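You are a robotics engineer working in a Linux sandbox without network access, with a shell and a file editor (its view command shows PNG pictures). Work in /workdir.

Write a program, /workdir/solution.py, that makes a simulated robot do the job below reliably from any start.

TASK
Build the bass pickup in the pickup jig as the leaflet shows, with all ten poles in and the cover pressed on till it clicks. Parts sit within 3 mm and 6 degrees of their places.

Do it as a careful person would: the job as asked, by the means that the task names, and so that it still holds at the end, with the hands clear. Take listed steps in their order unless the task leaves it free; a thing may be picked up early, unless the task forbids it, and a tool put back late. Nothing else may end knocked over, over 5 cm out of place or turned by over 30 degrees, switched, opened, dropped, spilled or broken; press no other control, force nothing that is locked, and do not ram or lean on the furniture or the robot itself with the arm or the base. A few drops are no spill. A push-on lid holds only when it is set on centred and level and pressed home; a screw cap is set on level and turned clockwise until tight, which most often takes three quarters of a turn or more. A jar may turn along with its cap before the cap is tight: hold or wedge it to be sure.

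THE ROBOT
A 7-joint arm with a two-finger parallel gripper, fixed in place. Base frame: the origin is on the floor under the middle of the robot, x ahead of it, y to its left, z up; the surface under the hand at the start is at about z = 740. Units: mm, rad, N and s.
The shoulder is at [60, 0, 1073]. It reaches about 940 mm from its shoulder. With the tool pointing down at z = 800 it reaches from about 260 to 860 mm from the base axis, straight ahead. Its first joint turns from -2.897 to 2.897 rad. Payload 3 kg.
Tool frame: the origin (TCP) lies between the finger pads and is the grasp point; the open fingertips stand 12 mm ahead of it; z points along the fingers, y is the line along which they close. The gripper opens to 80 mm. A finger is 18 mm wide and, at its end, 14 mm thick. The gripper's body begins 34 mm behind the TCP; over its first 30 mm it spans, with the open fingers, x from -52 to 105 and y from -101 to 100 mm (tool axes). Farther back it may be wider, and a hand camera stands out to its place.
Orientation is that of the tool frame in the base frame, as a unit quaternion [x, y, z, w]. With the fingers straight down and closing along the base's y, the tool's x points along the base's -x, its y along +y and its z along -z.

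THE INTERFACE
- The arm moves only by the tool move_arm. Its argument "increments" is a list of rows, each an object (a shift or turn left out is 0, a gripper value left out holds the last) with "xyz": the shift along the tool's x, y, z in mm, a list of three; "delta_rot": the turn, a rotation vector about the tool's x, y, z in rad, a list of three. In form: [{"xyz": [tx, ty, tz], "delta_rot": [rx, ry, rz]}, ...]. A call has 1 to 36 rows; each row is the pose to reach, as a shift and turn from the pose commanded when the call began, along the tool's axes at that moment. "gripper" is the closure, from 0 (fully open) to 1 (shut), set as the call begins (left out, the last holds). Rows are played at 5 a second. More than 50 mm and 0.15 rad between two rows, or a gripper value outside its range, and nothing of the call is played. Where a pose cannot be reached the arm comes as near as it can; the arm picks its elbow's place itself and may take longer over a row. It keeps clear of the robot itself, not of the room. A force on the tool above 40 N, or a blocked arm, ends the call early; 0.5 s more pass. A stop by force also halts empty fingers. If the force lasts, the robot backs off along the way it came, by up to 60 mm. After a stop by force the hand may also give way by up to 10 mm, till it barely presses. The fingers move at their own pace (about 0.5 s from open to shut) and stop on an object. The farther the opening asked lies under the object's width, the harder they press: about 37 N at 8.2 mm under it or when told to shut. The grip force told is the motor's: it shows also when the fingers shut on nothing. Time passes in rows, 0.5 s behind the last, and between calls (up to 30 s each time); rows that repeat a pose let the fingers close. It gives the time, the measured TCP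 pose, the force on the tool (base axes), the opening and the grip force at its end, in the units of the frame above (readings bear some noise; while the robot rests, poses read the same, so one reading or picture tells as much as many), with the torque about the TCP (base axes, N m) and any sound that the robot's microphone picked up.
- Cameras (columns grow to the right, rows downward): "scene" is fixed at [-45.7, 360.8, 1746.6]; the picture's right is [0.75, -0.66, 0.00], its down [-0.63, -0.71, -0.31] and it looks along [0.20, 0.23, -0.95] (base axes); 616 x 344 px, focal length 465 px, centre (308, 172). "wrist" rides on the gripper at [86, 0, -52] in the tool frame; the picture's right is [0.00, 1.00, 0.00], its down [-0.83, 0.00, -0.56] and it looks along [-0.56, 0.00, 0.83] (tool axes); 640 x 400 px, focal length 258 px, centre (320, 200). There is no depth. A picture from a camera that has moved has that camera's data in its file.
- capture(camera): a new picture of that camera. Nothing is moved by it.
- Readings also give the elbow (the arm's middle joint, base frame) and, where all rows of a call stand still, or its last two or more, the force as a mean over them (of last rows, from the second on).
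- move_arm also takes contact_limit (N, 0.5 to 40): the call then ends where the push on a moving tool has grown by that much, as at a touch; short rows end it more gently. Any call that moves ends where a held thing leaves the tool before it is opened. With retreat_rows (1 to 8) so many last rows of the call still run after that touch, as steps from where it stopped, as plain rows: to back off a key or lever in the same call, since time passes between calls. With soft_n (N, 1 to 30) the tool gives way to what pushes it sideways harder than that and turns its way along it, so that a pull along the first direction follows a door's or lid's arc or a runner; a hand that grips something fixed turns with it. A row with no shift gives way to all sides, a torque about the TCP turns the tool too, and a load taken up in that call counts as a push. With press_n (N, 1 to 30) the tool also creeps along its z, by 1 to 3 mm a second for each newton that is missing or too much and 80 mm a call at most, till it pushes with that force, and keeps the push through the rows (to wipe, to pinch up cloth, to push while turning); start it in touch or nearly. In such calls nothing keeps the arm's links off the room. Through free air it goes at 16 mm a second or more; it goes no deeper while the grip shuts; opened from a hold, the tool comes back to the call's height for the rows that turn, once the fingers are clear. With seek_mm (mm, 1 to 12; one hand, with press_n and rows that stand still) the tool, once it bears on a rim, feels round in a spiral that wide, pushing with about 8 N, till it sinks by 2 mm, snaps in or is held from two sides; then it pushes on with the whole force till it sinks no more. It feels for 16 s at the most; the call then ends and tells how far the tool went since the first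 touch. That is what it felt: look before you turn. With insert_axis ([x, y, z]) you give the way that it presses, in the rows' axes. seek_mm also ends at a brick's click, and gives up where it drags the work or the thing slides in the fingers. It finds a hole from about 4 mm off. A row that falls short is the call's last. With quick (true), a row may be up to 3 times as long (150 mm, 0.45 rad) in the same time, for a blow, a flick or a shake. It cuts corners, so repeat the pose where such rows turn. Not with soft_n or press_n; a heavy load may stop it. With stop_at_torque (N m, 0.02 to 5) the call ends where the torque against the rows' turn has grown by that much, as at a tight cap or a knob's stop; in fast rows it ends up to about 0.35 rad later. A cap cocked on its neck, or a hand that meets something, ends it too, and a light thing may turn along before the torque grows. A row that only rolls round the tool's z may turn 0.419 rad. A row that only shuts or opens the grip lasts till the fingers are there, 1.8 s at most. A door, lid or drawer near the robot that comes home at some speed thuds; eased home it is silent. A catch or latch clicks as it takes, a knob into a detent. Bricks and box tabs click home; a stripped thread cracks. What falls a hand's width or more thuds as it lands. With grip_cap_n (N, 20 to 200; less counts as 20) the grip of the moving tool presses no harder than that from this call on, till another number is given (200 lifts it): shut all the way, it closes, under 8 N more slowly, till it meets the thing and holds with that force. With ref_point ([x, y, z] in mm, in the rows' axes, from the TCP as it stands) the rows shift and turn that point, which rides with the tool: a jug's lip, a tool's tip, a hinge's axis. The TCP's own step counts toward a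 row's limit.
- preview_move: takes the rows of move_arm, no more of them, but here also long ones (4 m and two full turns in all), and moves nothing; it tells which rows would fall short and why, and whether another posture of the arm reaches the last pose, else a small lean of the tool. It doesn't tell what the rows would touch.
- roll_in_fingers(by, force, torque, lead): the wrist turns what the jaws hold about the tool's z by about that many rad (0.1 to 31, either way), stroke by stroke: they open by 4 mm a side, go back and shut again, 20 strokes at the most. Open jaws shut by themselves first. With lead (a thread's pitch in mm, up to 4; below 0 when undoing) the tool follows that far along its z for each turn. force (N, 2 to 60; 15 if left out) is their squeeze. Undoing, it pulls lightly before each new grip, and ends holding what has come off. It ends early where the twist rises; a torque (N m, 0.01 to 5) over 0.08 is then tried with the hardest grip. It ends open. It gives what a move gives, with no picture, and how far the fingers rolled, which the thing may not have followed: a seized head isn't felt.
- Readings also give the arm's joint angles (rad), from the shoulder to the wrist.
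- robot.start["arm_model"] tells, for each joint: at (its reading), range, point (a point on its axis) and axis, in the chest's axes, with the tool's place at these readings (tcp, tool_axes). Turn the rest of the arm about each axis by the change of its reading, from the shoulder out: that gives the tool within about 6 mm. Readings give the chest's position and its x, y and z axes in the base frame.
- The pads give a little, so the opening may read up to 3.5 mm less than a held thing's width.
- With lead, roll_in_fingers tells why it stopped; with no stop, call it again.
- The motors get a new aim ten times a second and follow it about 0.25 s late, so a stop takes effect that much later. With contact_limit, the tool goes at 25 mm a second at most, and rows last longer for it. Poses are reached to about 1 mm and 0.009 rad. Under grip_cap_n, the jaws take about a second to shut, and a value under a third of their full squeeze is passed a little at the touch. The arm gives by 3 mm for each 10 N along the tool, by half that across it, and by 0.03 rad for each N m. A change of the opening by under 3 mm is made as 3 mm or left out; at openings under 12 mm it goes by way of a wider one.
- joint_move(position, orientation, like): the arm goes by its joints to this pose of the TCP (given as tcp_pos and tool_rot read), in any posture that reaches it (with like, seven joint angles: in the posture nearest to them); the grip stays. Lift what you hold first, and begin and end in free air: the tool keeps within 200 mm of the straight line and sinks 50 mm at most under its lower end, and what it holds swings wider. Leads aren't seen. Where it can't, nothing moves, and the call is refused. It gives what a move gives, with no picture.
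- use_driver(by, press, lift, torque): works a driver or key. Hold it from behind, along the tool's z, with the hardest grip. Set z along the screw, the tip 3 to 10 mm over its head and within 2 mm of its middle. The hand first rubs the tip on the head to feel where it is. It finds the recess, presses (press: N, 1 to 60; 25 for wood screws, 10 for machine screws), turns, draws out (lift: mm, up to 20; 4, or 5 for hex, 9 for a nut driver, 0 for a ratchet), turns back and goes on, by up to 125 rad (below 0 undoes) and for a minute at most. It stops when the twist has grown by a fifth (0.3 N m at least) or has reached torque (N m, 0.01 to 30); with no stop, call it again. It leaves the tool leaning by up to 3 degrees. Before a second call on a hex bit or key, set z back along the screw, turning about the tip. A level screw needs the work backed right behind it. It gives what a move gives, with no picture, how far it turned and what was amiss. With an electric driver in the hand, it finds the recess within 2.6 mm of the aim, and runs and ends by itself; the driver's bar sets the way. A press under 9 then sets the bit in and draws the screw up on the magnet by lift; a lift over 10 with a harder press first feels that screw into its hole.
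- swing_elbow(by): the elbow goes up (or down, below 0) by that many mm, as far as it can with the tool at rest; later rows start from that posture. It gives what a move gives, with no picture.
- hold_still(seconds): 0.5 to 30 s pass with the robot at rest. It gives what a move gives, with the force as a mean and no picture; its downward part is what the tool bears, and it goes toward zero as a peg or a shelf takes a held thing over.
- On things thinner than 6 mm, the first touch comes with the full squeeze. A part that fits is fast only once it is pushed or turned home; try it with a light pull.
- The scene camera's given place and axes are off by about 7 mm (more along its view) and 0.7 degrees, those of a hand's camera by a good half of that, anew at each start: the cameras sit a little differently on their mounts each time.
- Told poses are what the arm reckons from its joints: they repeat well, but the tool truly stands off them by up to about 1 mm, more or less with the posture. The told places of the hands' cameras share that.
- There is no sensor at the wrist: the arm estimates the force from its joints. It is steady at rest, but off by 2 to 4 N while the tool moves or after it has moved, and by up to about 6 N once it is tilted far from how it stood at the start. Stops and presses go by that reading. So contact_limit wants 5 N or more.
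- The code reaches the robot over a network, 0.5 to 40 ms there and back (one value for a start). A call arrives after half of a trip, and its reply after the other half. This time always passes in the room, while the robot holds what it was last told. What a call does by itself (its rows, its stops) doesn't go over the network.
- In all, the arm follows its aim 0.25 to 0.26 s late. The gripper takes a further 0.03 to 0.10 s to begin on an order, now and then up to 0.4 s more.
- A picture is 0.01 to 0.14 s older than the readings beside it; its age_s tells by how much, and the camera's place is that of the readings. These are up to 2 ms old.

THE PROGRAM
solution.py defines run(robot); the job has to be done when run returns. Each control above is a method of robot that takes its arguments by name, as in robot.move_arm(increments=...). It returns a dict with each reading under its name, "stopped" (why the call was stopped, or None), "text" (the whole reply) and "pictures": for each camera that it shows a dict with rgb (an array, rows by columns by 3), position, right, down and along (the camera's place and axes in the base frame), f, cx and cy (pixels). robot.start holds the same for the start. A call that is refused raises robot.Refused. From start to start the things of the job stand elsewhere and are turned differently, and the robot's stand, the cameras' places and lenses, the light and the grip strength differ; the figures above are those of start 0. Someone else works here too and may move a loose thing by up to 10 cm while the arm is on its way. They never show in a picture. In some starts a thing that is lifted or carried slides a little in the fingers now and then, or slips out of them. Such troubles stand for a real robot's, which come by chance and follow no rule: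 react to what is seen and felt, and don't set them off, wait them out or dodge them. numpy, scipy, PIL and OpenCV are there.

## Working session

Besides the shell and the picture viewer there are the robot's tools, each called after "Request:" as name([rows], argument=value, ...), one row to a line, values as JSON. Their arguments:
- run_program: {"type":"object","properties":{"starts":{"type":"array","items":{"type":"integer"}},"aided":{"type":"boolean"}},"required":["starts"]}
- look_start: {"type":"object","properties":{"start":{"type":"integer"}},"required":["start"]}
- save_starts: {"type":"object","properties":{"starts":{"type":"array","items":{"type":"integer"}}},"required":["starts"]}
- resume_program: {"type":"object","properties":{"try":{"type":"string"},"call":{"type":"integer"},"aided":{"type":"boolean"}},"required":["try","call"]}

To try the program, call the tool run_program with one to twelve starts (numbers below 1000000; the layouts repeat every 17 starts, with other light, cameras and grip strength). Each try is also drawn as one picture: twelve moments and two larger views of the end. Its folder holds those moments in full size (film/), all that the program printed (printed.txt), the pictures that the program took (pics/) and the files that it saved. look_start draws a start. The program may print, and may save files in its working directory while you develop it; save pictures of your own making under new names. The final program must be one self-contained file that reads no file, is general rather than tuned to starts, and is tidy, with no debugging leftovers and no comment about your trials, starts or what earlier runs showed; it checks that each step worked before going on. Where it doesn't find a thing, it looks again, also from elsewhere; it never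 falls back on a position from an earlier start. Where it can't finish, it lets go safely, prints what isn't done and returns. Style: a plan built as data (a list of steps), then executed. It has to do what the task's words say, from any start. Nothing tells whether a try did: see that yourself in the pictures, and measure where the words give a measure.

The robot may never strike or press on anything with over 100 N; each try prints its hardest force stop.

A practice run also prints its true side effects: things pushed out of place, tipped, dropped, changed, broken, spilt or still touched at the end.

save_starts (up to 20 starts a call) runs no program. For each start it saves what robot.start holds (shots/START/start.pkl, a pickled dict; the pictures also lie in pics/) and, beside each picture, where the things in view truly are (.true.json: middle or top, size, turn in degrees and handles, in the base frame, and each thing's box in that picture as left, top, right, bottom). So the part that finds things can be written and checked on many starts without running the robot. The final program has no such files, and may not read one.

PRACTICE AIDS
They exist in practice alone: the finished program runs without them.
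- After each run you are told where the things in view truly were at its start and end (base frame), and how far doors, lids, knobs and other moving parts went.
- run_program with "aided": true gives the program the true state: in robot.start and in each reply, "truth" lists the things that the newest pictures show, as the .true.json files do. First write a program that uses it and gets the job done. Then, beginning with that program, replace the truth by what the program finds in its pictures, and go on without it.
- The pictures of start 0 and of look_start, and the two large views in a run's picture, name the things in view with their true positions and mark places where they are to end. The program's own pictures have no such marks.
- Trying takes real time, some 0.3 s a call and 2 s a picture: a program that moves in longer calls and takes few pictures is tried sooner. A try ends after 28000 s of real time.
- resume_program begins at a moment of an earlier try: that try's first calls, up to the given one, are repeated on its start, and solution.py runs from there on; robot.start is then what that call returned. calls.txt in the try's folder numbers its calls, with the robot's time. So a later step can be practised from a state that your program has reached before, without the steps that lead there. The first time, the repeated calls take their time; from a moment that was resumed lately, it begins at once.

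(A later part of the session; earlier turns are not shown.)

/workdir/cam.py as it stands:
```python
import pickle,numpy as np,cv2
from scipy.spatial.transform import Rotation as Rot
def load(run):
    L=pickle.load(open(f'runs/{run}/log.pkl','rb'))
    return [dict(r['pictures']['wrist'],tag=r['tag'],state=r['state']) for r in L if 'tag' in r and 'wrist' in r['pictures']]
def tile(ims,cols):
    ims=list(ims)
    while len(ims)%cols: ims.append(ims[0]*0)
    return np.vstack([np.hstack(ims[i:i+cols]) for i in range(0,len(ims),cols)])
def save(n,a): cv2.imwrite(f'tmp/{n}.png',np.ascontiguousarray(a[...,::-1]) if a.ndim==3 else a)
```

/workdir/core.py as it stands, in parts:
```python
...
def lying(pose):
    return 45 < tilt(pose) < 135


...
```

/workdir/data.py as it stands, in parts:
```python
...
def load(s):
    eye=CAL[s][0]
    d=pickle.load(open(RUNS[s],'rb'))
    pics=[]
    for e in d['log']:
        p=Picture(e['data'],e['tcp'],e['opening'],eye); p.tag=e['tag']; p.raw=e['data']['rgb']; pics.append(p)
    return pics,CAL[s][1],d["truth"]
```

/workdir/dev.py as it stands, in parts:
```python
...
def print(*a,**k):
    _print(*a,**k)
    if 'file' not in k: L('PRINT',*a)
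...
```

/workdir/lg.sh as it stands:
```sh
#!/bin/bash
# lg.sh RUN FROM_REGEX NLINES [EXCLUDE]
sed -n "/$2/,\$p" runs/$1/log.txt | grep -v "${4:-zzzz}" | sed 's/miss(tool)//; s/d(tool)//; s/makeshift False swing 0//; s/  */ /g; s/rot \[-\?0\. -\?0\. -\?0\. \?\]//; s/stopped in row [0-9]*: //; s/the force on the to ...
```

```bash
cd /workdir && cat dev.py faults.py ov.py sm.py edit.py; ls runs | tail -30
```

```text
# ======== development wrapper (not part of the final program)
import pickle, time, traceback, sys
np.set_printoptions(precision=2, suppress=True, linewidth=170)
LOG=open('log.txt','w'); SHOTS=[]; STATE={'clock':0}
def L(*a): print(f"[{STATE['clock']:6.1f}]",*a,file=LOG,flush=True)
def desc(T):
    lean,yaw=lean_and_yaw(T)
    return f"{T[:3,3].round(1)} yaw{yaw:.0f} p{-np.degrees(np.arcsin(T[2,0])):.1f} r{np.degrees(np.arcsin(T[2,1])):.1f}"
def wrapm(cls,name,after):
    f=getattr(cls,name)
    def g(self,*a,**k):
        r=f(self,*a,**k)
        try: after(self,r,*a,**k)
        except Exception as e: L('logger',name,repr(e))
        return r
    setattr(cls,name,g)
_measure=measure
def measure(outlines,guess,pictures,spread,*a,**k):
    pose,share=_measure(outlines,guess,pictures,spread,*a,**k)
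    who=sys._getframe(1).f_code.co_name
    if who in('<listcomp>','<lambda>','<dictcomp>'): who=sys._getframe(2).f_code.co_name
    if who=='<genexpr>': who=sys._getframe(2).f_code.co_name
    if (len(pictures)==1 and who not in('pole_excess','look_again','count_poles')) or who in('confirm_part','look_at_holes'):
        d=inv(pictures[0].tool)[:3,:3]@(pose[:3,3]-guess[:3,3]); r=Rotation.from_matrix((inv(guess)@pose)[:3,:3]).as_rotvec(True)
        L(f"   {who} pic{getattr(pictures[0],'n',-1)} share {share:.2f} d(tool) {d} rot {r.round(1)} at {pose[:3,3].round(1)}")
    for p in pictures:
        if hasattr(p,'n'): SHOTS[p.n]['fits'].append((who,[(o.points,o.solid) for o in outlines],pose,share))
    return pose,share
def _look(self):
    r=self.robot.capture(camera="wrist"); data=r["pictures"]["wrist"]
    p=Picture(data,self.reading["tcp_pos"],self.opening,self.eye); p.n=len(SHOTS)
    SHOTS.append(dict(data=data,tcp=self.reading["tcp_pos"],opening=self.opening,eye=self.eye,truth=r.get('truth'),fits=[],who=sys._getframe(1).f_code.co_name))
    return p
Arm.look=_look
_play=Arm.play
def play(self,poses,**o):
    try: return _play(self,poses,**o)
    finally:
        r=self.reading; STATE['clock']=r['clock']; STATE['calls']=STATE.get('calls',0)+1
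        STATE.setdefault('J',[]).append((r['clock'],*r['joint angles'],*r['tcp_pos']))
        extra=[l for l in r['text'].split('\n') if any(k in l for k in('heard','first touch','out of reach'))]
        who=sys._getframe(1).f_code.co_name
        if r['stopped'] or extra or who in('press_cover','grip','feel_in','press_pole','arrive'):
            L(f"   {who}: {desc(self.tool)} w{self.opening:.1f} F{np.array(r['ft_force'])} {(r['stopped'] or '')[:60]} {extra}")
Arm.play=play
wrapm(Arm,'lower',lambda s,r,t,*a,**k:L(f"   lower -> short {r:.1f} miss(tool) {(inv(t)@s.tool)[:3,3]} at {desc(s.tool)} Fz {s.reading['ft_force'][2]}"))
wrapm(Job,'choose',lambda s,r,o,c,what:L(f"  choose {what}: cost {r.cost:.1f} {desc(r.pose)} open {r.opening:.0f} makeshift {r.makeshift} swing {r.swing} strain {strain(r.pose):.1f}"))
wrapm(Job,'survey',lambda s,r,*a:L('  survey',[(t.shape.name[:5]+'L'*bool(lying(t.pose)),*t.pose[:3,3].round().astype(int).tolist()) for t in s.bench.loose]))
wrapm(Bench,'__init__',lambda s,r,j:L('  jig',j[:3,3],s.back))
def _la(s,r,t,p):
    f=max([f for f in SHOTS[p.n]['fits'] if f[0]=='look_again'],key=lambda f:f[3])
    L(f"   look_again pic{p.n} share {f[3]:.2f} d(tool) {p.tool[:3,:3].T@(r-t.pose)[:3,3]} at {r[:3,3].round(1)} tilt {tilt(r):.0f}")
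wrapm(Job,'look_again',_la)
wrapm(Bench,'has_colour',lambda s,r,sh,*a:r or L('   wrong colour',sh.name,a[0][:3,3]))
wrapm(Job,'line_up',lambda s,r,seat:L(f"  lined up {desc(r[0])} drop {r[1]} grip {s.grip[:3,3]}"))
wrapm(Job,'count_poles',lambda s,r,p:L('  poles',''.join('x' if q in s.bench.built else '.' for q in POLE_SEATS)))
wrapm(Job,'pole_excess',lambda s,r,q,p:(r or (r is None and sys._getframe(2).f_code.co_name=='insert_pole')) and L('  PROUD',r,q.x,q.y,'pic',p.n))
def _fs(s,r,p):
    tr=SHOTS[p.n]['truth']; now=apply(p.tool@s.grip,[0,0,0 if s.held.shape is POLE else s.held.shape.height/2]); t=''
    if tr:
        ms=[np.array(x['centre'],float) for x in tr if 'centre' in x]; m=min(ms,key=lambda q:np.linalg.norm(q-now)); t=f'truth-est (tool) {p.tool[:3,:3].T@(m-now)}'
    L('   follow_slide grip',s.grip[:3,3],t)
wrapm(Job,'follow_slide',_fs)
wrapm(Arm,'untwist',lambda s,r,p:L('  UNTWIST',np.array(s.reading['joint angles']),s.reading['text'][:100].replace('\n',' ')))
_carry=carry_out
def carry_out(job,step):
    L('STEP',step.what,np.array(job.arm.reading['joint angles']).round(1)); STATE['job']=job; return _carry(job,step)
_print=print
def print(*a,**k):
    _print(*a,**k)
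    if 'file' not in k: L('PRINT',*a)
_run=run
def run(robot):
    t=time.process_time()
    try: _run(robot)
    except Exception: L(traceback.format_exc()); raise
    finally:
        L('cpu',time.process_time()-t,'pictures',len(SHOTS),'calls',STATE.get('calls'))
        np.save('joints.npy',np.array(STATE.get('J',[])))
        pickle.dump(SHOTS,open('shots.pkl','wb'))


# ======== fault injector (development only): lets go of carried things at random moments
FAULT=dict(rng=None,left=5,armed=None)
RATE={'baseplate':0.5,'coil':0.3,'pole':0.2,'cover':0.6}
def _armed(s,r,thing,depth):
    if FAULT['rng'] is None: FAULT['rng']=np.random.default_rng(int(s.robot.start['pictures']['wrist']['rgb'].astype(int).sum()))
    g=FAULT['rng']; FAULT['armed']=None
    if FAULT['left'] and g.random()<RATE[thing.shape.name]: FAULT['armed']=g.uniform(8,45) if g.random()<.65 else g.uniform(45,200)
wrapm(Job,'pick',_armed)
_play2=Arm.play
def play2(self,poses,**o):
    if FAULT['armed'] and self.held_width and len(poses)>4 and 'contact_limit' not in o and 'press_n' not in o:
        fine=[q for a,b in zip([self.aim]+poses,poses) for q in path(a,b,9,3)]
        k=min(range(len(fine)),key=lambda i:abs(gap(fine[i],poses[-1])-FAULT['armed'])+i*1e-3)
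        w=self.held_width; FAULT['armed']=None; FAULT['left']-=1; RATE[STATE['job'].held.shape.name]*=.6
        head=[q for q in poses if gap(q,poses[-1])>gap(fine[k],poses[-1])]
        _play2(self,(head+[fine[k]])[:36]); self.held_width=0
        L('  FAULT drop',STATE['job'].held.shape.name,desc(self.tool))
        _play2(self,fine[k:k+2]+[fine[k:k+2][-1]]*2,gripper=1-min(80,w+5)/80); self.held_width=0
        raise Trouble("the part slipped out of the fingers")
    return _play2(self,poses,**o)
Arm.play=play2
"""ov.py RUN n[:zoom] ... : overlays of the last fits on pictures"""
import sys,pickle
from core import *
from cam import tile,save
def loadshots(run):
    S=pickle.load(open(f'runs/{run}/shots.pkl','rb')); P=[]
    for s in S:
        p=Picture(s['data'],s['tcp'],s['opening'],s['eye']); p.raw=s['data']['rgb']; p.fits=s['fits']; p.who=s['who']; p.truth=s['truth']; P.append(p)
    return P
def overlay(p,z=1,size=(640,400),lines=True):
    im=cv2.resize(p.raw,None,fx=z,fy=z,interpolation=cv2.INTER_CUBIC); best={}
    for f in p.fits:
        if f[0] not in best or f[3]>best[f[0]][3]+.02: best[f[0]]=f
    c=np.array([320,200])*z
    for k,(who,outs,pose,share) in enumerate(best.values()):
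        allp=[]
        for pts,solid in outs:
            px=(p.project(apply(pose,pts))+.5)*z-.5; allp.append(px)
            q=(np.clip(px,-9000,9000)*16).round().astype(np.int32)
            if lines: cv2.polylines(im,[cv2.convexHull(q) if solid else q],True,[(255,0,0),(0,0,255),(0,200,0)][k%3],1,cv2.LINE_AA,4)
        if k==0: c=np.vstack(allp).mean(0)
    x0=int(np.clip(c[0]-size[0]/2,0,im.shape[1]-size[0])); y0=int(np.clip(c[1]-size[1]/2,0,im.shape[0]-size[1]))
    return im[y0:y0+size[1],x0:x0+size[0]][::-1,::-1]
if __name__=='__main__':
    ims=[]
    for a in sys.argv[1:]:
        if '_' in a: P=loadshots(a); continue
        n,z=(a.rstrip('n').split(':')+['1'])[:2]; ims.append(overlay(P[int(n)],float(z),lines=not a.endswith('n')))
    save('a',tile(ims,min(3,len(ims)) if len(ims)!=4 else 2))
"""sm.py NNN: summary of the runs"""
import sys,glob,re,pickle,numpy as np
for d in sorted(glob.glob(f'runs/{sys.argv[1]}_*')):
    t=open(d+'/log.txt').read(); n=lambda k:len(re.findall(k,t))
    print(d[5:],'seeks',n('feel_in:'),'arrive',n('arrive:'),'proud',n('PROUD'),'untwist',n('UNTWIST'),'makeshift',n('makeshift True'),'limit',n('passed its limit'),'reach',n('out of reach'),'snap',n('snap'),t.strip().split('\n')[-1][:60])
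def sub(p,pairs):
    s=open(p).read()
    for a,b in pairs:
        assert s.count(a)==1,(p,a,s.count(a))
        s=s.replace(a,b)
    open(p,'w').write(s)
def cut(p,a,b,new):
    s=open(p).read(); i=s.index(a); j=s.index(b,i) if b else len(s); open(p,'w').write(s[:i]+new+s[j:])
015_start4
015_start5
016_start0
016_start11
016_start14
016_start4
017_start21
017_start24
017_start28
018_start36
018_start37
018_start39
018_start40
018_start42
018_start43
018_start44
018_start46
018_start47
018_start48
018_start49
018_start50
019_start1
019_start11
019_start3
020_start51
020_start52
020_start53
020_start54
020_start55
020_start56
```

```bash
cd /workdir && for s in 51 52 53 54 55 56; do echo == $s; grep -E "PRINT|FAULT" runs/020_start$s/log.txt | cut -c1-150; done; ls runs/020_start51 runs/020_start51/film
```

```text
== 51
[ 170.5]   FAULT drop pole [ 29.4 601.2 805.7] yaw180 p0.2 r0.0
[ 172.0] PRINT put in pole 1: the part slipped out of the fingers
[ 227.4]   FAULT drop pole [ 29.6 600.7 805.6] yaw168 p0.1 r-0.1
[ 228.9] PRINT put in pole 1: the part slipped out of the fingers
[ 371.9]   FAULT drop pole [151.  607.8 809.9] yaw10 p-0.1 r0.0
[ 373.4] PRINT put in pole 5: the part slipped out of the fingers
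[ 590.6] PRINT put in pole 10: the fingers closed to 15.1 mm instead of 20.0
[ 654.4] PRINT put in pole 10: the fingers closed to 15.1 mm instead of 20.0
[ 711.9] PRINT put in pole 10: the pole is not where it was
[ 865.1] PRINT put in pole 10: the pole is not where it was
[ 925.2] PRINT put in pole 10: found no way to take the pole
[ 990.7] PRINT put in pole 10: the pole is not where it was
[1097.2] PRINT put in pole 10: no loose pole is to be seen
[1139.1] PRINT put in pole 10: found no way to take the pole
[1141.9] PRINT Not done: put in pole 10; check the poles; set the cover on; press the cover till it clicks; check the cover and clear the hand
== 52
[  73.9]   FAULT drop baseplate [538.5 415.9 795.7] yaw133 p-0.1 r-0.0
[  75.2] PRINT lay the baseplate in the jig: the part slipped out of the fingers
[ 130.0]   FAULT drop baseplate [535.1 400.8 796.4] yaw-46 p-0.0 r0.0
[ 131.6] PRINT lay the baseplate in the jig: the part slipped out of the fingers
[ 299.4]   FAULT drop pole [520.  373.2 809.3] yaw-17 p-0.1 r-0.1
[ 301.0] PRINT put in pole 2: the part slipped out of the fingers
[ 392.5]   FAULT drop pole [563.6 359.  809.7] yaw-31 p0.1 r-0.2
[ 394.0] PRINT put in pole 4: the part slipped out of the fingers
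[ 630.5]   FAULT drop cover [639.  425.6 791.8] yaw120 p0.1 r-0.1
[ 632.7] PRINT set the cover on: the part slipped out of the fingers
[ 731.4] PRINT The pickup is built and its cover has clicked.
== 53
[ 356.5]   FAULT drop pole [ 587.1 -274.   789.1] yaw90 p0.0 r0.2
[ 358.0] PRINT put in pole 10: the part slipped out of the fingers
[ 439.3]   FAULT drop cover [ 639.3 -138.4  812.9] yaw-87 p-0.0 r-0.2
[ 440.6] PRINT set the cover on: the part slipped out of the fingers
[ 568.3] PRINT The pickup is built and its cover has clicked.
== 54
[ 205.0]   FAULT drop pole [599.9 -59.8 811.4] yaw-90 p-0.2 r0.0
[ 206.3] PRINT put in pole 3: the part slipped out of the fingers
[ 259.5]   FAULT drop pole [569.7 -94.4 808.7] yaw71 p0.2 r0.1
[ 261.0] PRINT put in pole 3: the part slipped out of the fingers
[ 571.2]   FAULT drop cover [563.8 -42.2 807.4] yaw78 p-0.1 r0.1
[ 573.0] PRINT set the cover on: the part slipped out of the fingers
[ 625.0]   FAULT drop cover [562.6 -42.5 813.3] yaw83 p0.0 r-0.2
[ 626.5] PRINT set the cover on: the part slipped out of the fingers
[ 670.0] PRINT set the cover on: the cover is not where it was
[ 760.6] PRINT The pickup is built and its cover has clicked.
== 55
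[  73.7]   FAULT drop baseplate [ 69.5 719.5 788.3] yaw1 p0.0 r0.1
[  75.2] PRINT lay the baseplate in the jig: the part slipped out of the fingers
[ 201.2]   FAULT drop coil [133.9 591.3 810.4] yaw2 p0.4 r6.3
[ 202.7] PRINT set coil 2 on its pins: the part slipped out of the fingers
[ 361.8]   FAULT drop pole [210.1 474.7 794.1] yaw0 p0.0 r0.2
[ 363.3] PRINT put in pole 3: the part slipped out of the fingers
[ 630.5]   FAULT drop pole [191.7 609.8 818.5] yaw137 p7.8 r0.1
[ 632.0] PRINT put in pole 8: the part slipped out of the fingers
[ 775.5] PRINT put in pole 10: found no way to take the pole
[ 817.8] PRINT put in pole 10: found no way to take the pole
[ 860.3] PRINT put in pole 10: found no way to take the pole
[ 910.0] PRINT put in pole 10: found no way to take the pole
[1101.0] PRINT The pickup is built and its cover has clicked.
== 56
[ 105.9]   FAULT drop coil [ 20.9 622.3 803.3] yaw165 p-0.2 r-0.1
[ 107.4] PRINT set coil 1 on its pins: the part slipped out of the fingers
[ 265.9]   FAULT drop pole [ 31.4 601.6 810.6] yaw166 p-0.1 r0.1
[ 267.4] PRINT put in pole 2: the part slipped out of the fingers
[ 320.0]   FAULT drop pole [ 73.  595.4 811.8] yaw169 p-0.0 r0.1
[ 321.9] PRINT put in pole 2: the part slipped out of the fingers
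[ 419.9] PRINT put in pole 2: the part slipped out of the fingers
[ 604.9]   FAULT drop pole [ -7.1 562.  795.5] yaw179 p-41.9 r-1.4
[ 606.2] PRINT put in pole 8: the part slipped out of the fingers
[ 794.4]   FAULT drop cover [109.9 753.4 794.2] yaw179 p0.0 r-2.9
[ 795.9] PRINT set the cover on: the part slipped out of the fingers
[ 895.3] PRINT The pickup is built and its cover has clicked.
runs/020_start51:
calls.txt
film
film.png
joints.npy
log.txt
pics
printed.txt
shots.pkl
solution.py

runs/020_start51/film:
00_0s.png
01_35s.png
02_76s.png
03_135s.png
04_191s.png
05_265s.png
06_368s.png
07_510s.png
08_671s.png
09_833s.png
10_977s.png
11_1142s.png
```

```bash
cd /workdir && W=200 ./lg.sh 020_start51 "STEP put in pole 10" 90 "sight_in_hand"
```

```text
[574.8] STEP put in pole 10 [1.1 0.6 0.4 2. -0.4 0.6 -0.8]
[574.8] choose look at the pole: cost 7.5 [398.3 649. 811. ] yaw135 p-25.0 r0.0 open 80 
[578.5] look_again pic108 share 0.56 [0.81 1.41 0.38] at [431.1 614.3 744.7] tilt 90
[578.5] choose take the pole: cost 11.3 [431.1 614.3 753. ] yaw57 p0.0 r0.0 open 33 makeshift True swing 0 
[588.2] lower -> short 0.0 [-0.54 0.05 0.44] at [431.4 614.8 752.6] yaw56 p-0.1 r0.1 Fz 2.2
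[590.6] PRINT put in pole 10: the fingers closed to 15.1 mm instead of 20.0
[599.2] look_at_holes pic109 share 0.70 [0.19 0.52 0.09] rot [0. 0. 0.2] at [99.2 604.8 739.9]
[599.2] poles xxxxxxxxx.
[622.7] choose look at the pole: cost 10.6 [-294.4 804.9 839.4] yaw135 p35.0 r0.0 open 80 strain 0.6
[632.2] choose look at the pole: cost 7.8 [432.7 644.9 820.8] yaw90 p-10.0 r0.0 open 80 
[637.6] look_again pic120 share 0.62 [1.95 -1.76 0.34] at [434.5 614.8 744.7] tilt 90
[637.6] survey [('pole ', 280, 630, 740), ('cover', 361, 768, 740), ('poleL', 434, 615, 745)]
[637.6] choose look at the pole: cost 7.7 [434.4 642.9 820.8] yaw90 p-10.0 r0.0 open 80 
[640.6] look_again pic121 share 0.59 [0.32 -0.31 0.05] at [434.8 614.5 744.7] tilt 90
[640.6] choose take the pole: cost 11.9 [434.8 614.5 753. ] yaw235 p0.0 r0.0 open 33 makeshift True swing 0 
[652.0] lower -> short 0.0 [-0.06 0.4 0.14] at [435.1 614.2 752.9] yaw235 p0.2 r0.3 Fz 0.2
[654.4] PRINT put in pole 10: the fingers closed to 15.1 mm instead of 20.0
[665.5] look_at_holes pic122 share 0.69 [-0.01 0.67 -0.01] rot [0. 0. 0.2] at [99.1 604.8 739.9]
[665.5] poles xxxxxxxxx.
[687.3] choose look at the pole: cost 8.2 [-325.8 391. 811. ] yaw90 p-25.0 r0.0 open 80 
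[696.4] choose look at the pole: cost 7.9 [-311.4 667.5 828.2] yaw90 p-5.0 r0.0 open 80 strain 0.1
[699.4] choose look at the pole: cost 7.9 [402.7 582.6 811. ] yaw225 p-25.0 r0.0 open 80 
[705.4] look_again pic134 share 0.56 [2.69 0.22 1.25] at [438. 617.7 744.7] tilt 90
[705.4] survey [('pole ', 280, 630, 740), ('cover', 361, 768, 740), ('poleL', 438, 618, 745)]
[705.4] choose look at the pole: cost 7.9 [404.8 650.8 811. ] yaw135 p-25.0 r0.0 open 80 
[711.9] PRINT put in pole 10: the pole is not where it was
[720.2] look_at_holes pic136 share 0.69 [0.07 0.69 0.03] rot [0. 0. 0.2] at [99.1 604.8 739.9]
[720.2] poles xxxxxxxxx.
[741.1] choose look at the pole: cost 7.9 [-373.2 528.1 811. ] yaw135 p-25.0 r0.0 open 80 strain 0.1
[750.1] choose look at the pole: cost 8.3 [-309.2 580.5 828.2] yaw90 p-5.0 r0.0 open 80 
[753.5] choose look at the pole: cost 8.0 [-358.2 518.9 811. ] yaw225 p-25.0 r0.0 open 80 
[759.5] choose look at the pole: cost 7.8 [402.5 648.8 811. ] yaw135 p-25.0 r0.0 open 80 
[765.1] choose look at the pole: cost 7.7 [86.3 600.6 862.2] yaw45 p-5.0 r0.0 open 80 
[778.0] UNTWIST [1.45 0.28 0.05 2.06 -0.02 0.81 -0.05] clock: 781.7 tcp_pos: [100.0, 585.3, 940.4] tool_rot: [0.708, -0.706, 0.001, 0.0] ft_force: [-1.3, -
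[802.6] choose look at the pole: cost 7.9 [568.7 565. 828.2] yaw225 p-5.0 r0.0 open 80 
[820.3] choose look at the pole: cost 8.2 [583.7 625.4 830.8] yaw90 p15.0 r0.0 open 80 strain 0.1
[825.9] choose look at the pole: cost 7.8 [-410.6 321.8 811. ] yaw90 p-25.0 r0.0 open 80 
[833.1] choose look at the pole: cost 8.1 [519.2 560. 828.2] yaw0 p-5.0 r0.0 open 80 
[841.8] choose look at the pole: cost 7.8 [-372.4 300.1 811. ] yaw45 p-25.0 r0.0 open 80 
[850.6] choose look at the pole: cost 8.0 [116.1 625. 862.2] yaw90 p-5.0 r0.0 open 80 
[857.5] look_again pic165 share 0.56 [-4.67 -0.35 -0.4 ] at [116.5 608.4 783.9] tilt 0
[857.5] survey [('pole ', 280, 630, 740), ('cover', 361, 768, 740), ('pole', 116, 608, 784)]
[857.5] choose take the pole: cost 0.2 [116.5 608.4 798.7] yaw72 p0.0 r0.0 open 20 
[865.1] PRINT put in pole 10: the pole is not where it was
[871.5] look_at_holes pic167 share 0.64 [0.24 0.53 0.11] rot [0. 0. 0.1] at [99.2 605. 739.9]
[871.5] poles xxxxxxxxx.
[892.8] choose look at the pole: cost 8.1 [-286.6 384.3 811. ] yaw45 p-25.0 r0.0 open 80 
[902.4] choose look at the pole: cost 8.4 [-310.7 372.5 828.2] yaw90 p-5.0 r0.0 open 80 
[905.8] choose look at the pole: cost 7.9 [95.2 571.6 862.2] yaw225 p-5.0 r0.0 open 80 
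[913.6] choose look at the pole: cost 7.8 [43.9 585.5 862.2] yaw180 p-5.0 r0.0 open 80 
[916.6] choose look at the pole: cost 7.9 [464. 570.8 811. ] yaw180 p-25.0 r0.0 open 80 
[920.4] look_again pic181 share 0.56 [-2.53 -0.75 -1.18] at [508. 571.7 744.7] tilt 90
[920.4] survey [('pole ', 280, 630, 740), ('cover', 361, 768, 740), ('poleL', 508, 572, 745)]
[920.4] choose look at the pole: cost 7.6 [475. 538.5 811. ] yaw225 p-25.0 r0.0 open 80 
[925.2] look_again pic182 share 0.55 [-1.51 -0.87 -0.7 ] at [506.2 571.1 744.7] tilt 90
[925.2] PRINT put in pole 10: found no way to take the pole
[936.8] look_at_holes pic183 share 0.70 [0.09 0.62 0.04] rot [0. 0. 0.2] at [99.1 604.9 739.9]
[936.8] poles xxxxxxxxx.
[958.0] choose look at the pole: cost 9.2 [-278.7 813.3 823.7] yaw90 p35.0 r0.0 open 80 strain 0.8
[967.0] choose look at the pole: cost 7.9 [508.7 591.1 828.2] yaw135 p-5.0 r0.0 open 80 
[972.8] choose look at the pole: cost 8.0 [84.1 600.8 862.2] yaw135 p-5.0 r0.0 open 80 
[976.6] choose look at the pole: cost 7.7 [84. 618.8 862.2] yaw135 p-5.0 r0.0 open 80 
[978.4] choose look at the pole: cost 7.8 [69.2 569.5 862.2] yaw225 p-5.0 r0.0 open 80 
[982.5] choose look at the pole: cost 7.9 [70.2 582.2 862.2] yaw270 p-5.0 r0.0 open 80 strain 0.1
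[985.5] look_again pic198 share 0.59 [-0.95 -4.74 -0.08] at [65.4 602.5 783.9] tilt 0
[985.5] survey [('pole ', 280, 630, 740), ('cover', 361, 768, 740), ('pole', 65, 603, 784)]
[985.5] choose take the pole: cost 0.1 [65.4 602.5 798.7] yaw252 p0.0 r0.0 open 20 
[990.7] PRINT put in pole 10: the pole is not where it was
[1001.5] look_at_holes pic200 share 0.64 [0.24 0.45 0.11] rot [0. 0. 0.1] at [99.3 604.9 739.9]
[1001.5] poles xxxxxxxxx.
[1023.1] choose look at the pole: cost 7.8 [-357.2 532.9 811. ] yaw225 p-25.0 r0.0 open 80 
[1034.6] choose look at the pole: cost 7.8 [-340. 495.2 811. ] yaw270 p-25.0 r0.0 open 80 
[1038.0] choose look at the pole: cost 7.8 [-310.1 549.8 828.2] yaw270 p-5.0 r0.0 open 80 
[1051.8] UNTWIST [1.46 0.28 0.04 2.06 -0.02 0.8 -0.06] clock: 1055.1 tcp_pos: [99.8, 585.2, 940.0] tool_rot: [0.708, -0.706, 0.0, 0.0] ft_force: [-0.6, -0.
[1074.3] choose look at the pole: cost 8.1 [582.7 625.4 830.8] yaw90 p15.0 r0.0 open 80 
[1092.6] choose look at the pole: cost 8.4 [561.4 580.1 828.2] yaw180 p-5.0 r0.0 open 80 
[1097.2] survey [('pole ', 280, 630, 740), ('cover', 361, 768, 740)]
[1097.2] PRINT put in pole 10: no loose pole is to be seen
[1107.3] look_at_holes pic224 share 0.67 [0.21 0.63 0.09] rot [0. 0. 0.2] at [99.1 604.9 739.9]
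[1107.3] poles xxxxxxxxx.
[1129.0] choose look at the pole: cost 8.2 [506.8 695.2 830.8] yaw45 p15.0 r0.0 open 80 strain 0.1
[1139.1] look_again pic234 share 0.63 [-1.04 5.18 0.26] at [508.6 704.4 749.9] tilt 0
[1139.1] survey [('pole ', 280, 630, 740), ('cover', 361, 769, 740), ('pole', 509, 704, 750)]
[1139.1] PRINT put in pole 10: found no way to take the pole
[1141.9] PRINT Not done: put in pole 10; check the poles; set the cover on; press the cover till it clicks; check the cover and clear the hand
[1141.9] cpu 134.849385263 pictures 235 calls 359
```

```bash
cd /workdir && python ov.py 020_start51 108:2 109:1.5n 110:1.5n 181:2 234:2 165:2 && echo ok
```

```text
ok
```

View /workdir/tmp/a.png

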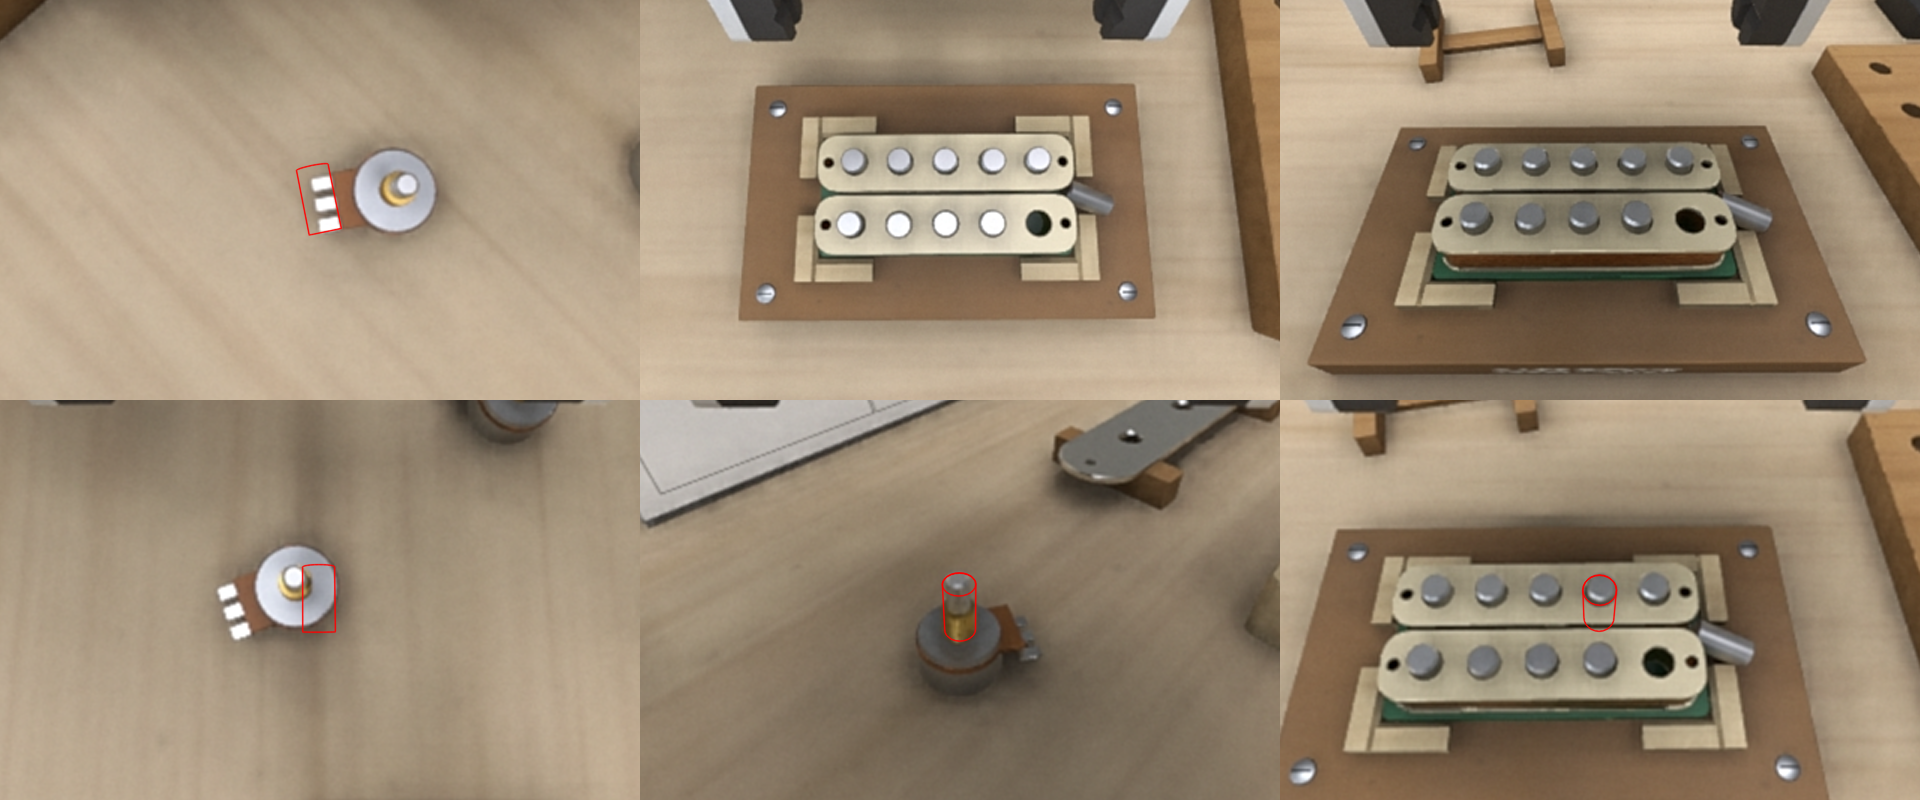

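```bash
cd /workdir && cat > t10.py <<'E'
import sys,glob,pickle,numpy as np
from core import *
rows=[]
for d in sorted(sum([glob.glob(f'runs/{a}_*') for a in sys.argv[1:]],[])):
    S=pickle.load(open(d+'/shots.pkl','rb'))
    for n,s in enumerate(S):
        fs=[f for f in s['fits'] if f[0]=='look_again']
        if not fs or not s['truth']: continue
        f=max(fs,key=lambda f:f[3])
        ispole=len(f[1])<=2 and np.ptp(f[1][-1][0][:,0])<12
        if not ispole: continue
        ms=[np.array(x['centre'],float) for x in s['truth'] if 'centre' in x and 'pole' in x['name'] and 'block' not in x['name']]
        e=min([np.linalg.norm(m-f[2][:3,3]) for m in ms],default=99)
        rows.append((d[5:],n,s['who'],lying(f[2]),f[3],e))
for who in ('pick','look_closely'):
  for ly in (False,True):
    t=[r[4] for r in rows if r[2]==who and r[3]==ly and r[5]<5]; f=[r[4] for r in rows if r[2]==who and r[3]==ly and r[5]>=5]
    print(who,'lying' if ly else 'standing','true',len(t),np.sort(t)[:8].round(2),'false',len(f),np.sort(f)[::-1][:8].round(2))
for r in rows:
    if r[5]<5 and r[4]<0.75 or r[5]>=5 and r[4]>0.6: print(r)
E
python t10.py 018 019 020; python - <<'E'
import pickle
S=pickle.load(open('/workdir/runs/020_start51/shots.pkl','rb'))
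print([ (x['name'],x.get('centre')) for x in S[109]['truth']])
E
```

```text
pick standing true 227 [0.6  0.61 0.62 0.64 0.66 0.67 0.68 0.68] false 3 [0.5  0.43 0.14]
pick lying true 0 [] false 0 []
look_closely standing true 3 [0.84 0.94 0.94] false 30 [0.63 0.59 0.56 0.49 0.46 0.39 0.39 0.38]
look_closely lying true 28 [0.69 0.69 0.74 0.74 0.75 0.8  0.81 0.82] false 22 [0.62 0.61 0.59 0.56 0.56 0.56 0.55 0.55]
('018_start36', 69, 'pick', np.False_, np.float64(0.711864406779661), np.float64(0.9616693417410136))
('018_start37', 50, 'pick', np.False_, np.float64(0.6785714285714286), np.float64(0.6754043338307489))
('018_start39', 65, 'pick', np.False_, np.float64(0.6), np.float64(0.84595762966987))
('018_start40', 64, 'pick', np.False_, np.float64(0.6129032258064516), np.float64(0.691611009498991))
('018_start42', 29, 'pick', np.False_, np.float64(0.7192982456140351), np.float64(0.855368798510681))
('018_start42', 62, 'pick', np.False_, np.float64(0.6666666666666666), np.float64(1.5251024361413876))
('018_start44', 29, 'pick', np.False_, np.float64(0.7017543859649122), np.float64(0.5238444243201995))
('018_start44', 61, 'pick', np.False_, np.float64(0.6779661016949152), np.float64(0.48990892603262526))
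('018_start44', 65, 'pick', np.False_, np.float64(0.7121212121212122), np.float64(0.9973170264215022))
('018_start47', 57, 'pick', np.False_, np.float64(0.7017543859649122), np.float64(0.7954983676956311))
('018_start48', 61, 'pick', np.False_, np.float64(0.7), np.float64(0.6123900318983146))
('019_start11', 41, 'pick', np.False_, np.float64(0.7017543859649122), np.float64(0.7217348317986607))
('020_start51', 56, 'pick', np.False_, np.float64(0.7321428571428571), np.float64(0.8214164641837992))
('020_start51', 86, 'look_closely', np.True_, np.float64(0.6052631578947368), np.float64(75.02385097708154))
('020_start51', 99, 'pick', np.False_, np.float64(0.7321428571428571), np.float64(0.4148523527011111))
('020_start51', 120, 'look_closely', np.True_, np.float64(0.6153846153846154), 99)
('020_start51', 234, 'look_closely', np.False_, np.float64(0.6346153846153846), 99)
('020_start52', 95, 'pick', np.False_, np.float64(0.7017543859649122), np.float64(0.48508733243754854))
('020_start52', 107, 'pick', np.False_, np.float64(0.711864406779661), np.float64(0.34078507152481513))
('020_start52', 111, 'pick', np.False_, np.float64(0.639344262295082), np.float64(0.4432608189086612))
('020_start53', 50, 'pick', np.False_, np.float64(0.6607142857142857), np.float64(0.47720458057991266))
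('020_start54', 30, 'pick', np.False_, np.float64(0.7222222222222222), np.float64(0.6879007903710418))
('020_start54', 63, 'look_closely', np.True_, np.float64(0.7368421052631579), np.float64(0.46323433502092626))
('020_start55', 176, 'look_closely', np.True_, np.float64(0.6904761904761905), np.float64(1.2036400869676191))
('020_start55', 189, 'look_closely', np.True_, np.float64(0.6904761904761905), np.float64(1.351989294587914))
('020_start55', 190, 'look_closely', np.True_, np.float64(0.7380952380952381), np.float64(3.375325492439727))
('020_start56', 43, 'pick', np.False_, np.float64(0.7017543859649122), np.float64(0.6302609283287042))
('020_start56', 129, 'pick', np.False_, np.float64(0.6229508196721312), np.float64(0.28762418134553847))
[('green baseplate', [100.0, 605.0, 760.0]), ('wound bass coil', [99.0, 594.0, 766.0]), ('wound bass coil', [100.0, 617.0, 766.0]), ('pole piece', [65.0, 617.0, 769.0]), ('pole piece', [117.0, 617.0, 769.0]), ('pole piece', [82.0, 593.0, 769.0]), ('pole piece', [117.0, 594.0, 769.0]), ('pole piece', [82.0, 618.0, 769.0]), ('pole piece', [64.0, 594.0, 769.0]), ('pole piece', [99.0, 617.0, 769.0]), ('pole piece', [157.0, 604.0, 762.0]), ('pole piece', [99.0, 594.0, 769.0]), ('pole piece', [134.0, 618.0, 769.0]), ('black bass cover', [361.0, 767.0, 749.0]), ('baseplate rest', [43.0, 745.0, 747.0]), ('drilled pole block', [280.0, 630.0, 749.0])]
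```

```bash
cd /workdir && W=200 ./lg.sh 020_start55 "STEP put in pole 10" 60 "sight_in_hand"; W=200 ./lg.sh 020_start54 "631\|625.0\]" 30 "sight_in_hand"
```

```text
[772.1] STEP put in pole 10 [1.3 0.5 0.1 2. -0.1 0.6 -1. ]
[772.1] choose look at the pole: cost 7.5 [237.9 635.7 810.4] yaw135 p-25.0 r0.0 open 80 
[775.5] look_again pic140 share 1.00 [-0.39 0.58 -0.18] at [270.4 602.5 744.1] tilt 90
[775.5] PRINT put in pole 10: found no way to take the pole
[784.3] look_at_holes pic141 share 0.85 [-0.04 0.39 -0.02] rot [0. 0. -0.2] at [150.1 604.4 739.4]
[784.3] poles xxxxxxxxx.
[805.5] choose look at the pole: cost 7.7 [269.5 648.3 810.4] yaw90 p-25.0 r0.0 open 80 
[814.2] look_again pic151 share 0.88 [-1.13 -1.59 -0.53] at [271.1 602.7 744.1] tilt 90
[814.2] survey [('pole ', 321, 613, 739), ('cover', 201, 698, 739), ('poleL', 271, 603, 744)]
[814.2] choose look at the pole: cost 7.7 [271. 649.6 810.4] yaw90 p-25.0 r0.0 open 80 
[817.8] look_again pic152 share 0.83 [-0.09 0.18 -0.04] at [270.9 602.8 744.1] tilt 90
[817.8] PRINT put in pole 10: found no way to take the pole
[825.8] look_at_holes pic153 share 0.85 [0.09 0.39 0.04] rot [0. 0. -0.1] at [150.1 604.3 739.4]
[825.8] poles xxxxxxxxx.
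[846.8] choose look at the pole: cost 7.9 [222.7 601.4 810.4] yaw180 p-25.0 r0.0 open 80 
[856.7] look_again pic163 share 1.00 [0.96 -0.97 0.44] at [270.6 602.4 744.1] tilt 90
[856.7] survey [('pole ', 321, 613, 739), ('cover', 201, 699, 739), ('poleL', 271, 602, 744)]
[856.7] choose look at the pole: cost 7.7 [223.7 602.4 810.4] yaw180 p-25.0 r0.0 open 80 
[860.3] look_again pic164 share 0.93 [-0.13 -0.12 -0.06] at [270.4 602.6 744.1] tilt 90
[860.3] PRINT put in pole 10: found no way to take the pole
[871.6] look_at_holes pic165 share 0.85 [0.17 0.28 0.08] rot [0. 0. -0.1] at [150.2 604.2 739.4]
[871.6] poles xxxxxxxxx.
[892.8] choose look at the pole: cost 7.6 [236.3 634.6 810.4] yaw135 p-25.0 r0.0 open 80 
[901.8] look_again pic175 share 1.00 [0.11 -1.53 0.05] at [270.7 602.5 744.1] tilt 90
[901.8] survey [('pole ', 321, 613, 739), ('cover', 201, 698, 739), ('poleL', 271, 602, 744)]
[901.8] choose look at the pole: cost 8.0 [317.5 602.5 810.4] yaw0 p-25.0 r0.0 open 80 
[910.0] look_again pic176 share 0.69 [0.01 0.05 0.01] at [270.7 602.5 744.1] tilt 90
[910.0] PRINT put in pole 10: found no way to take the pole
[920.1] look_at_holes pic177 share 0.85 [0.14 0.28 0.06] rot [0. 0. -0.1] at [150.2 604.2 739.4]
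[920.1] poles xxxxxxxxx.
[941.8] choose look at the pole: cost 7.7 [-261.3 399.2 827.7] yaw90 p-5.0 r0.0 open 80 
[951.8] choose look at the pole: cost 7.5 [-275.3 424.7 810.4] yaw90 p-25.0 r0.0 open 80 
[954.0] choose look at the pole: cost 8.0 [302.6 634.6 810.4] yaw45 p-25.0 r0.0 open 80 
[959.9] look_again pic189 share 0.69 [-1.05 -0.25 -0.5 ] at [270.5 602.1 744.1] tilt 90
[959.9] survey [('pole ', 321, 613, 739), ('cover', 201, 698, 739), ('poleL', 271, 602, 744)]
[959.9] choose look at the pole: cost 7.9 [303.6 635.3 810.4] yaw45 p-25.0 r0.0 open 80 
[963.9] look_again pic190 share 0.74 [2.26 2.71 1.07] at [266.8 602.3 744.1] tilt 90
[963.9] choose take the pole: cost 12.0 [262.8 602.1 752.5] yaw182 p0.0 r0.0 open 33 makeshift True swing 0 
[975.1] lower -> short 0.0 [0.37 -0.04 0.07] at [263.2 602.2 752.4] yaw181 p-0.2 r0.2 Fz -0.6
[978.7] choose put the pole down: cost 1.8 [408.4 421.9 752.5] yaw230 p0.1 r-0.0 open 31 
[985.3] lower -> short 0.0 [0.31 0.2 -1.21] at [408.8 422. 752.2] yaw231 p-0.3 r-0.0 Fz 4.0
[988.1] choose look at the pole: cost 7.9 [377.6 391.5 810.4] yaw225 p-25.0 r0.0 open 80 
[991.0] look_again pic191 share 1.00 [1.16 -0.06 0.54] at [411.6 425.6 744.1] tilt 90
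[991.0] choose take the pole: cost 3.9 [416.4 421.9 755.2] yaw142 p28.0 r0.0 open 15 makeshift True swing -90 
[1001.4] lower -> short 0.0 [0.09 0.54 -0.32] at [416.2 421.3 755.4] yaw142 p28.1 r-0.1 Fz -1.5
[1004.8] choose stand the pole up: cost 2.1 [332.2 534.5 773.6] yaw-15 p-62.0 r-0.0 open 22 
[1015.3] play2: [331.9 534.6 773.9] yaw-15 p-62.0 r0.2 w8.1 F[-1.8 -1.1 -1.4] touch []
[1015.3] lower -> short 1.8 [1.7 0.03 -0.58] at [331.9 534.6 773.9] yaw-15 p-62.0 r0.2 Fz -1.4
[1018.1] choose take the pole: cost 0.2 [321.2 537.4 782.2] yaw-18 p0.0 r0.0 open 20 
[1021.5] look_again pic192 share 0.95 [-0.21 -0.4 0. ] at [321.2 537. 767.4] tilt 0
[1025.6] lower -> short 0.0 [0.06 0.4 -0.03] at [321.3 537.4 782.2] yaw-18 p-0.1 r-0.2 Fz 0.8
[1029.0] choose fit the pole: cost 1.3 [185.2 592.9 783.3] yaw72 p0.0 r0.0 open 15 
[1033.8] follow_slide grip [-0.08 0. 14.93] truth-est (tool) [-0.3 0.17 -0.43]
[1033.8] look_at_holes pic194 share 0.89 [-0.09 0.39 -0. ] rot [0. 0. -0.3] at [150.2 604.5 739.4]
[1033.8] lined up [185.1 593.1 783.3] yaw72 p0.0 r0.0 drop 8.0 grip [-0.08 0. 14.93]
[1036.5] lower -> short 0.0 [-0.14 -0.28 0.4 ] at [185.4 593.1 790.9] yaw72 p0.0 r-0.2 Fz 2.6
[1039.1] STEP check the poles [1. 0.6 0.4 2. -0.3 0.6 0.3]
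[1044.6] look_at_holes pic196 share 0.85 [-0.04 0.24 -0.02] rot [0. 0. -0.] at [150.3 604.4 739.4]
[1044.6] poles xxxxxxxxxx
[1044.6] STEP set the cover on [1. 0.6 0.4 2. -0.4 0.6 0.1]
[625.0] FAULT drop cover [562.6 -42.5 813.3] yaw83 p0.0 r-0.2
[626.5] PRINT set the cover on: the part slipped out of the fingers
[637.3] wrong colour cover [605.17 -49.31 759.5 ]
[637.3] confirm_part pic114 share 0.43 [-0.69 -2.38 1.02] rot [0.4 -0.4 0.1] at [604.6 -51.6 758.3]
[658.4] survey [('pole ', 631, -229, 740), ('cover', 506, -43, 740)]
[658.4] choose take the cover: cost 1.3 [506.1 -43.5 759.3] yaw105 p0.0 r0.0 open 57 
[670.0] PRINT set the cover on: the cover is not where it was
[680.8] wrong colour cover [605.17 -49.31 759.5 ]
[680.8] confirm_part pic125 share 0.39 [-2.01 -0.18 6.71] rot [0.6 -1.5 0.1] at [604.1 -49.5 752.6]
[702.7] survey [('pole ', 631, -229, 740), ('cover', 491, 15, 740)]
[702.7] choose take the cover: cost 0.8 [490.9 14.6 759.3] yaw-76 p0.0 r0.0 open 64 
[713.6] look_again pic135 share 1.00 [-0.05 -0.02 0.62] at [490.9 14.6 739.4] tilt 0
[717.7] lower -> short 0.0 [-0.54 1. -0.12] at [492. 14.3 758.8] yaw-76 p0.1 r0.1 Fz 2.7
[721.0] choose fit the cover: cost 1.1 [604.7 -50.6 779. ] yaw-89 p0.0 r0.0 open 56 
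[723.8] follow_slide grip [0.54 0. 19.52] truth-est (tool) [-1.15 0.3 -1.02]
[723.8] lined up [604.7 -50.6 779. ] yaw-89 p0.0 r0.0 drop 0.0 grip [0.54 0. 19.52]
[728.1] play2: [605.7 -50.7 779.2] yaw-89 p-0.1 r-0.1 w49.0 F[-2. 1.2 2.3] touch []
[728.1] lower -> short 2.2 [-0.07 0.97 -2.18] at [605.7 -50.7 779.2] yaw-89 p-0.1 r-0.1 Fz 2.3
[737.9] confirm_part pic138 share 0.91 [0.56 -0.94 -1.28] rot [0.2 -0.5 0.3] at [604.8 -50.2 760.9]
[737.9] confirm_part pic138 share 0.74 [0.17 -0.58 0.08] rot [0. 0. 0.3] at [604.8 -49.8 759.5]
[737.9] STEP press the cover till it clicks [0.2 0.4 -0.3 2.2 0.2 0.4 0.2]
[737.9] choose press the cover: cost 0.2 [604.8 -49.8 788.8] yaw-90 p0.0 r0.0 open 38 
[744.4] play2: [604.7 -49.4 789.6] yaw-89 p0.2 r-0.0 w37.6 F[-0.4 1. 4.1] touch []
[744.4] lower -> short 1.8 [0.37 -0.07 -1.8 ] at [604.7 -49.4 789.6] yaw-89 p0.2 r-0.0 Fz 4.1
[750.0] play2: [605.1 -49.2 788.3] yaw-89 p-0.0 r0.0 w37.6 F[-2.6 3. 15.2] ['heard: snap']
[751.7] STEP check the cover and clear the hand [0.4 0.5 -0.5 2.2 0.4 0.5 1.2]
[759.2] confirm_part pic140 share 0.89 [-0.11 -0.69 -0.74] rot [0.7 1.2 0.6] at [605.6 -50. 760.1]
[759.2] confirm_part pic140 share 0.88 [-0.3 -0.72 -0.14] rot [0. 0. 0.4] at [605.5 -50. 759.5]
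[760.6] PRINT The pickup is built and its cover has clicked.
[760.6] cpu 58.497575413999996 pictures 142 calls 268
```

```bash
cd /workdir && python ov.py 020_start55 140:2 176:2 190:2 && echo ok
```

```text
ok
```

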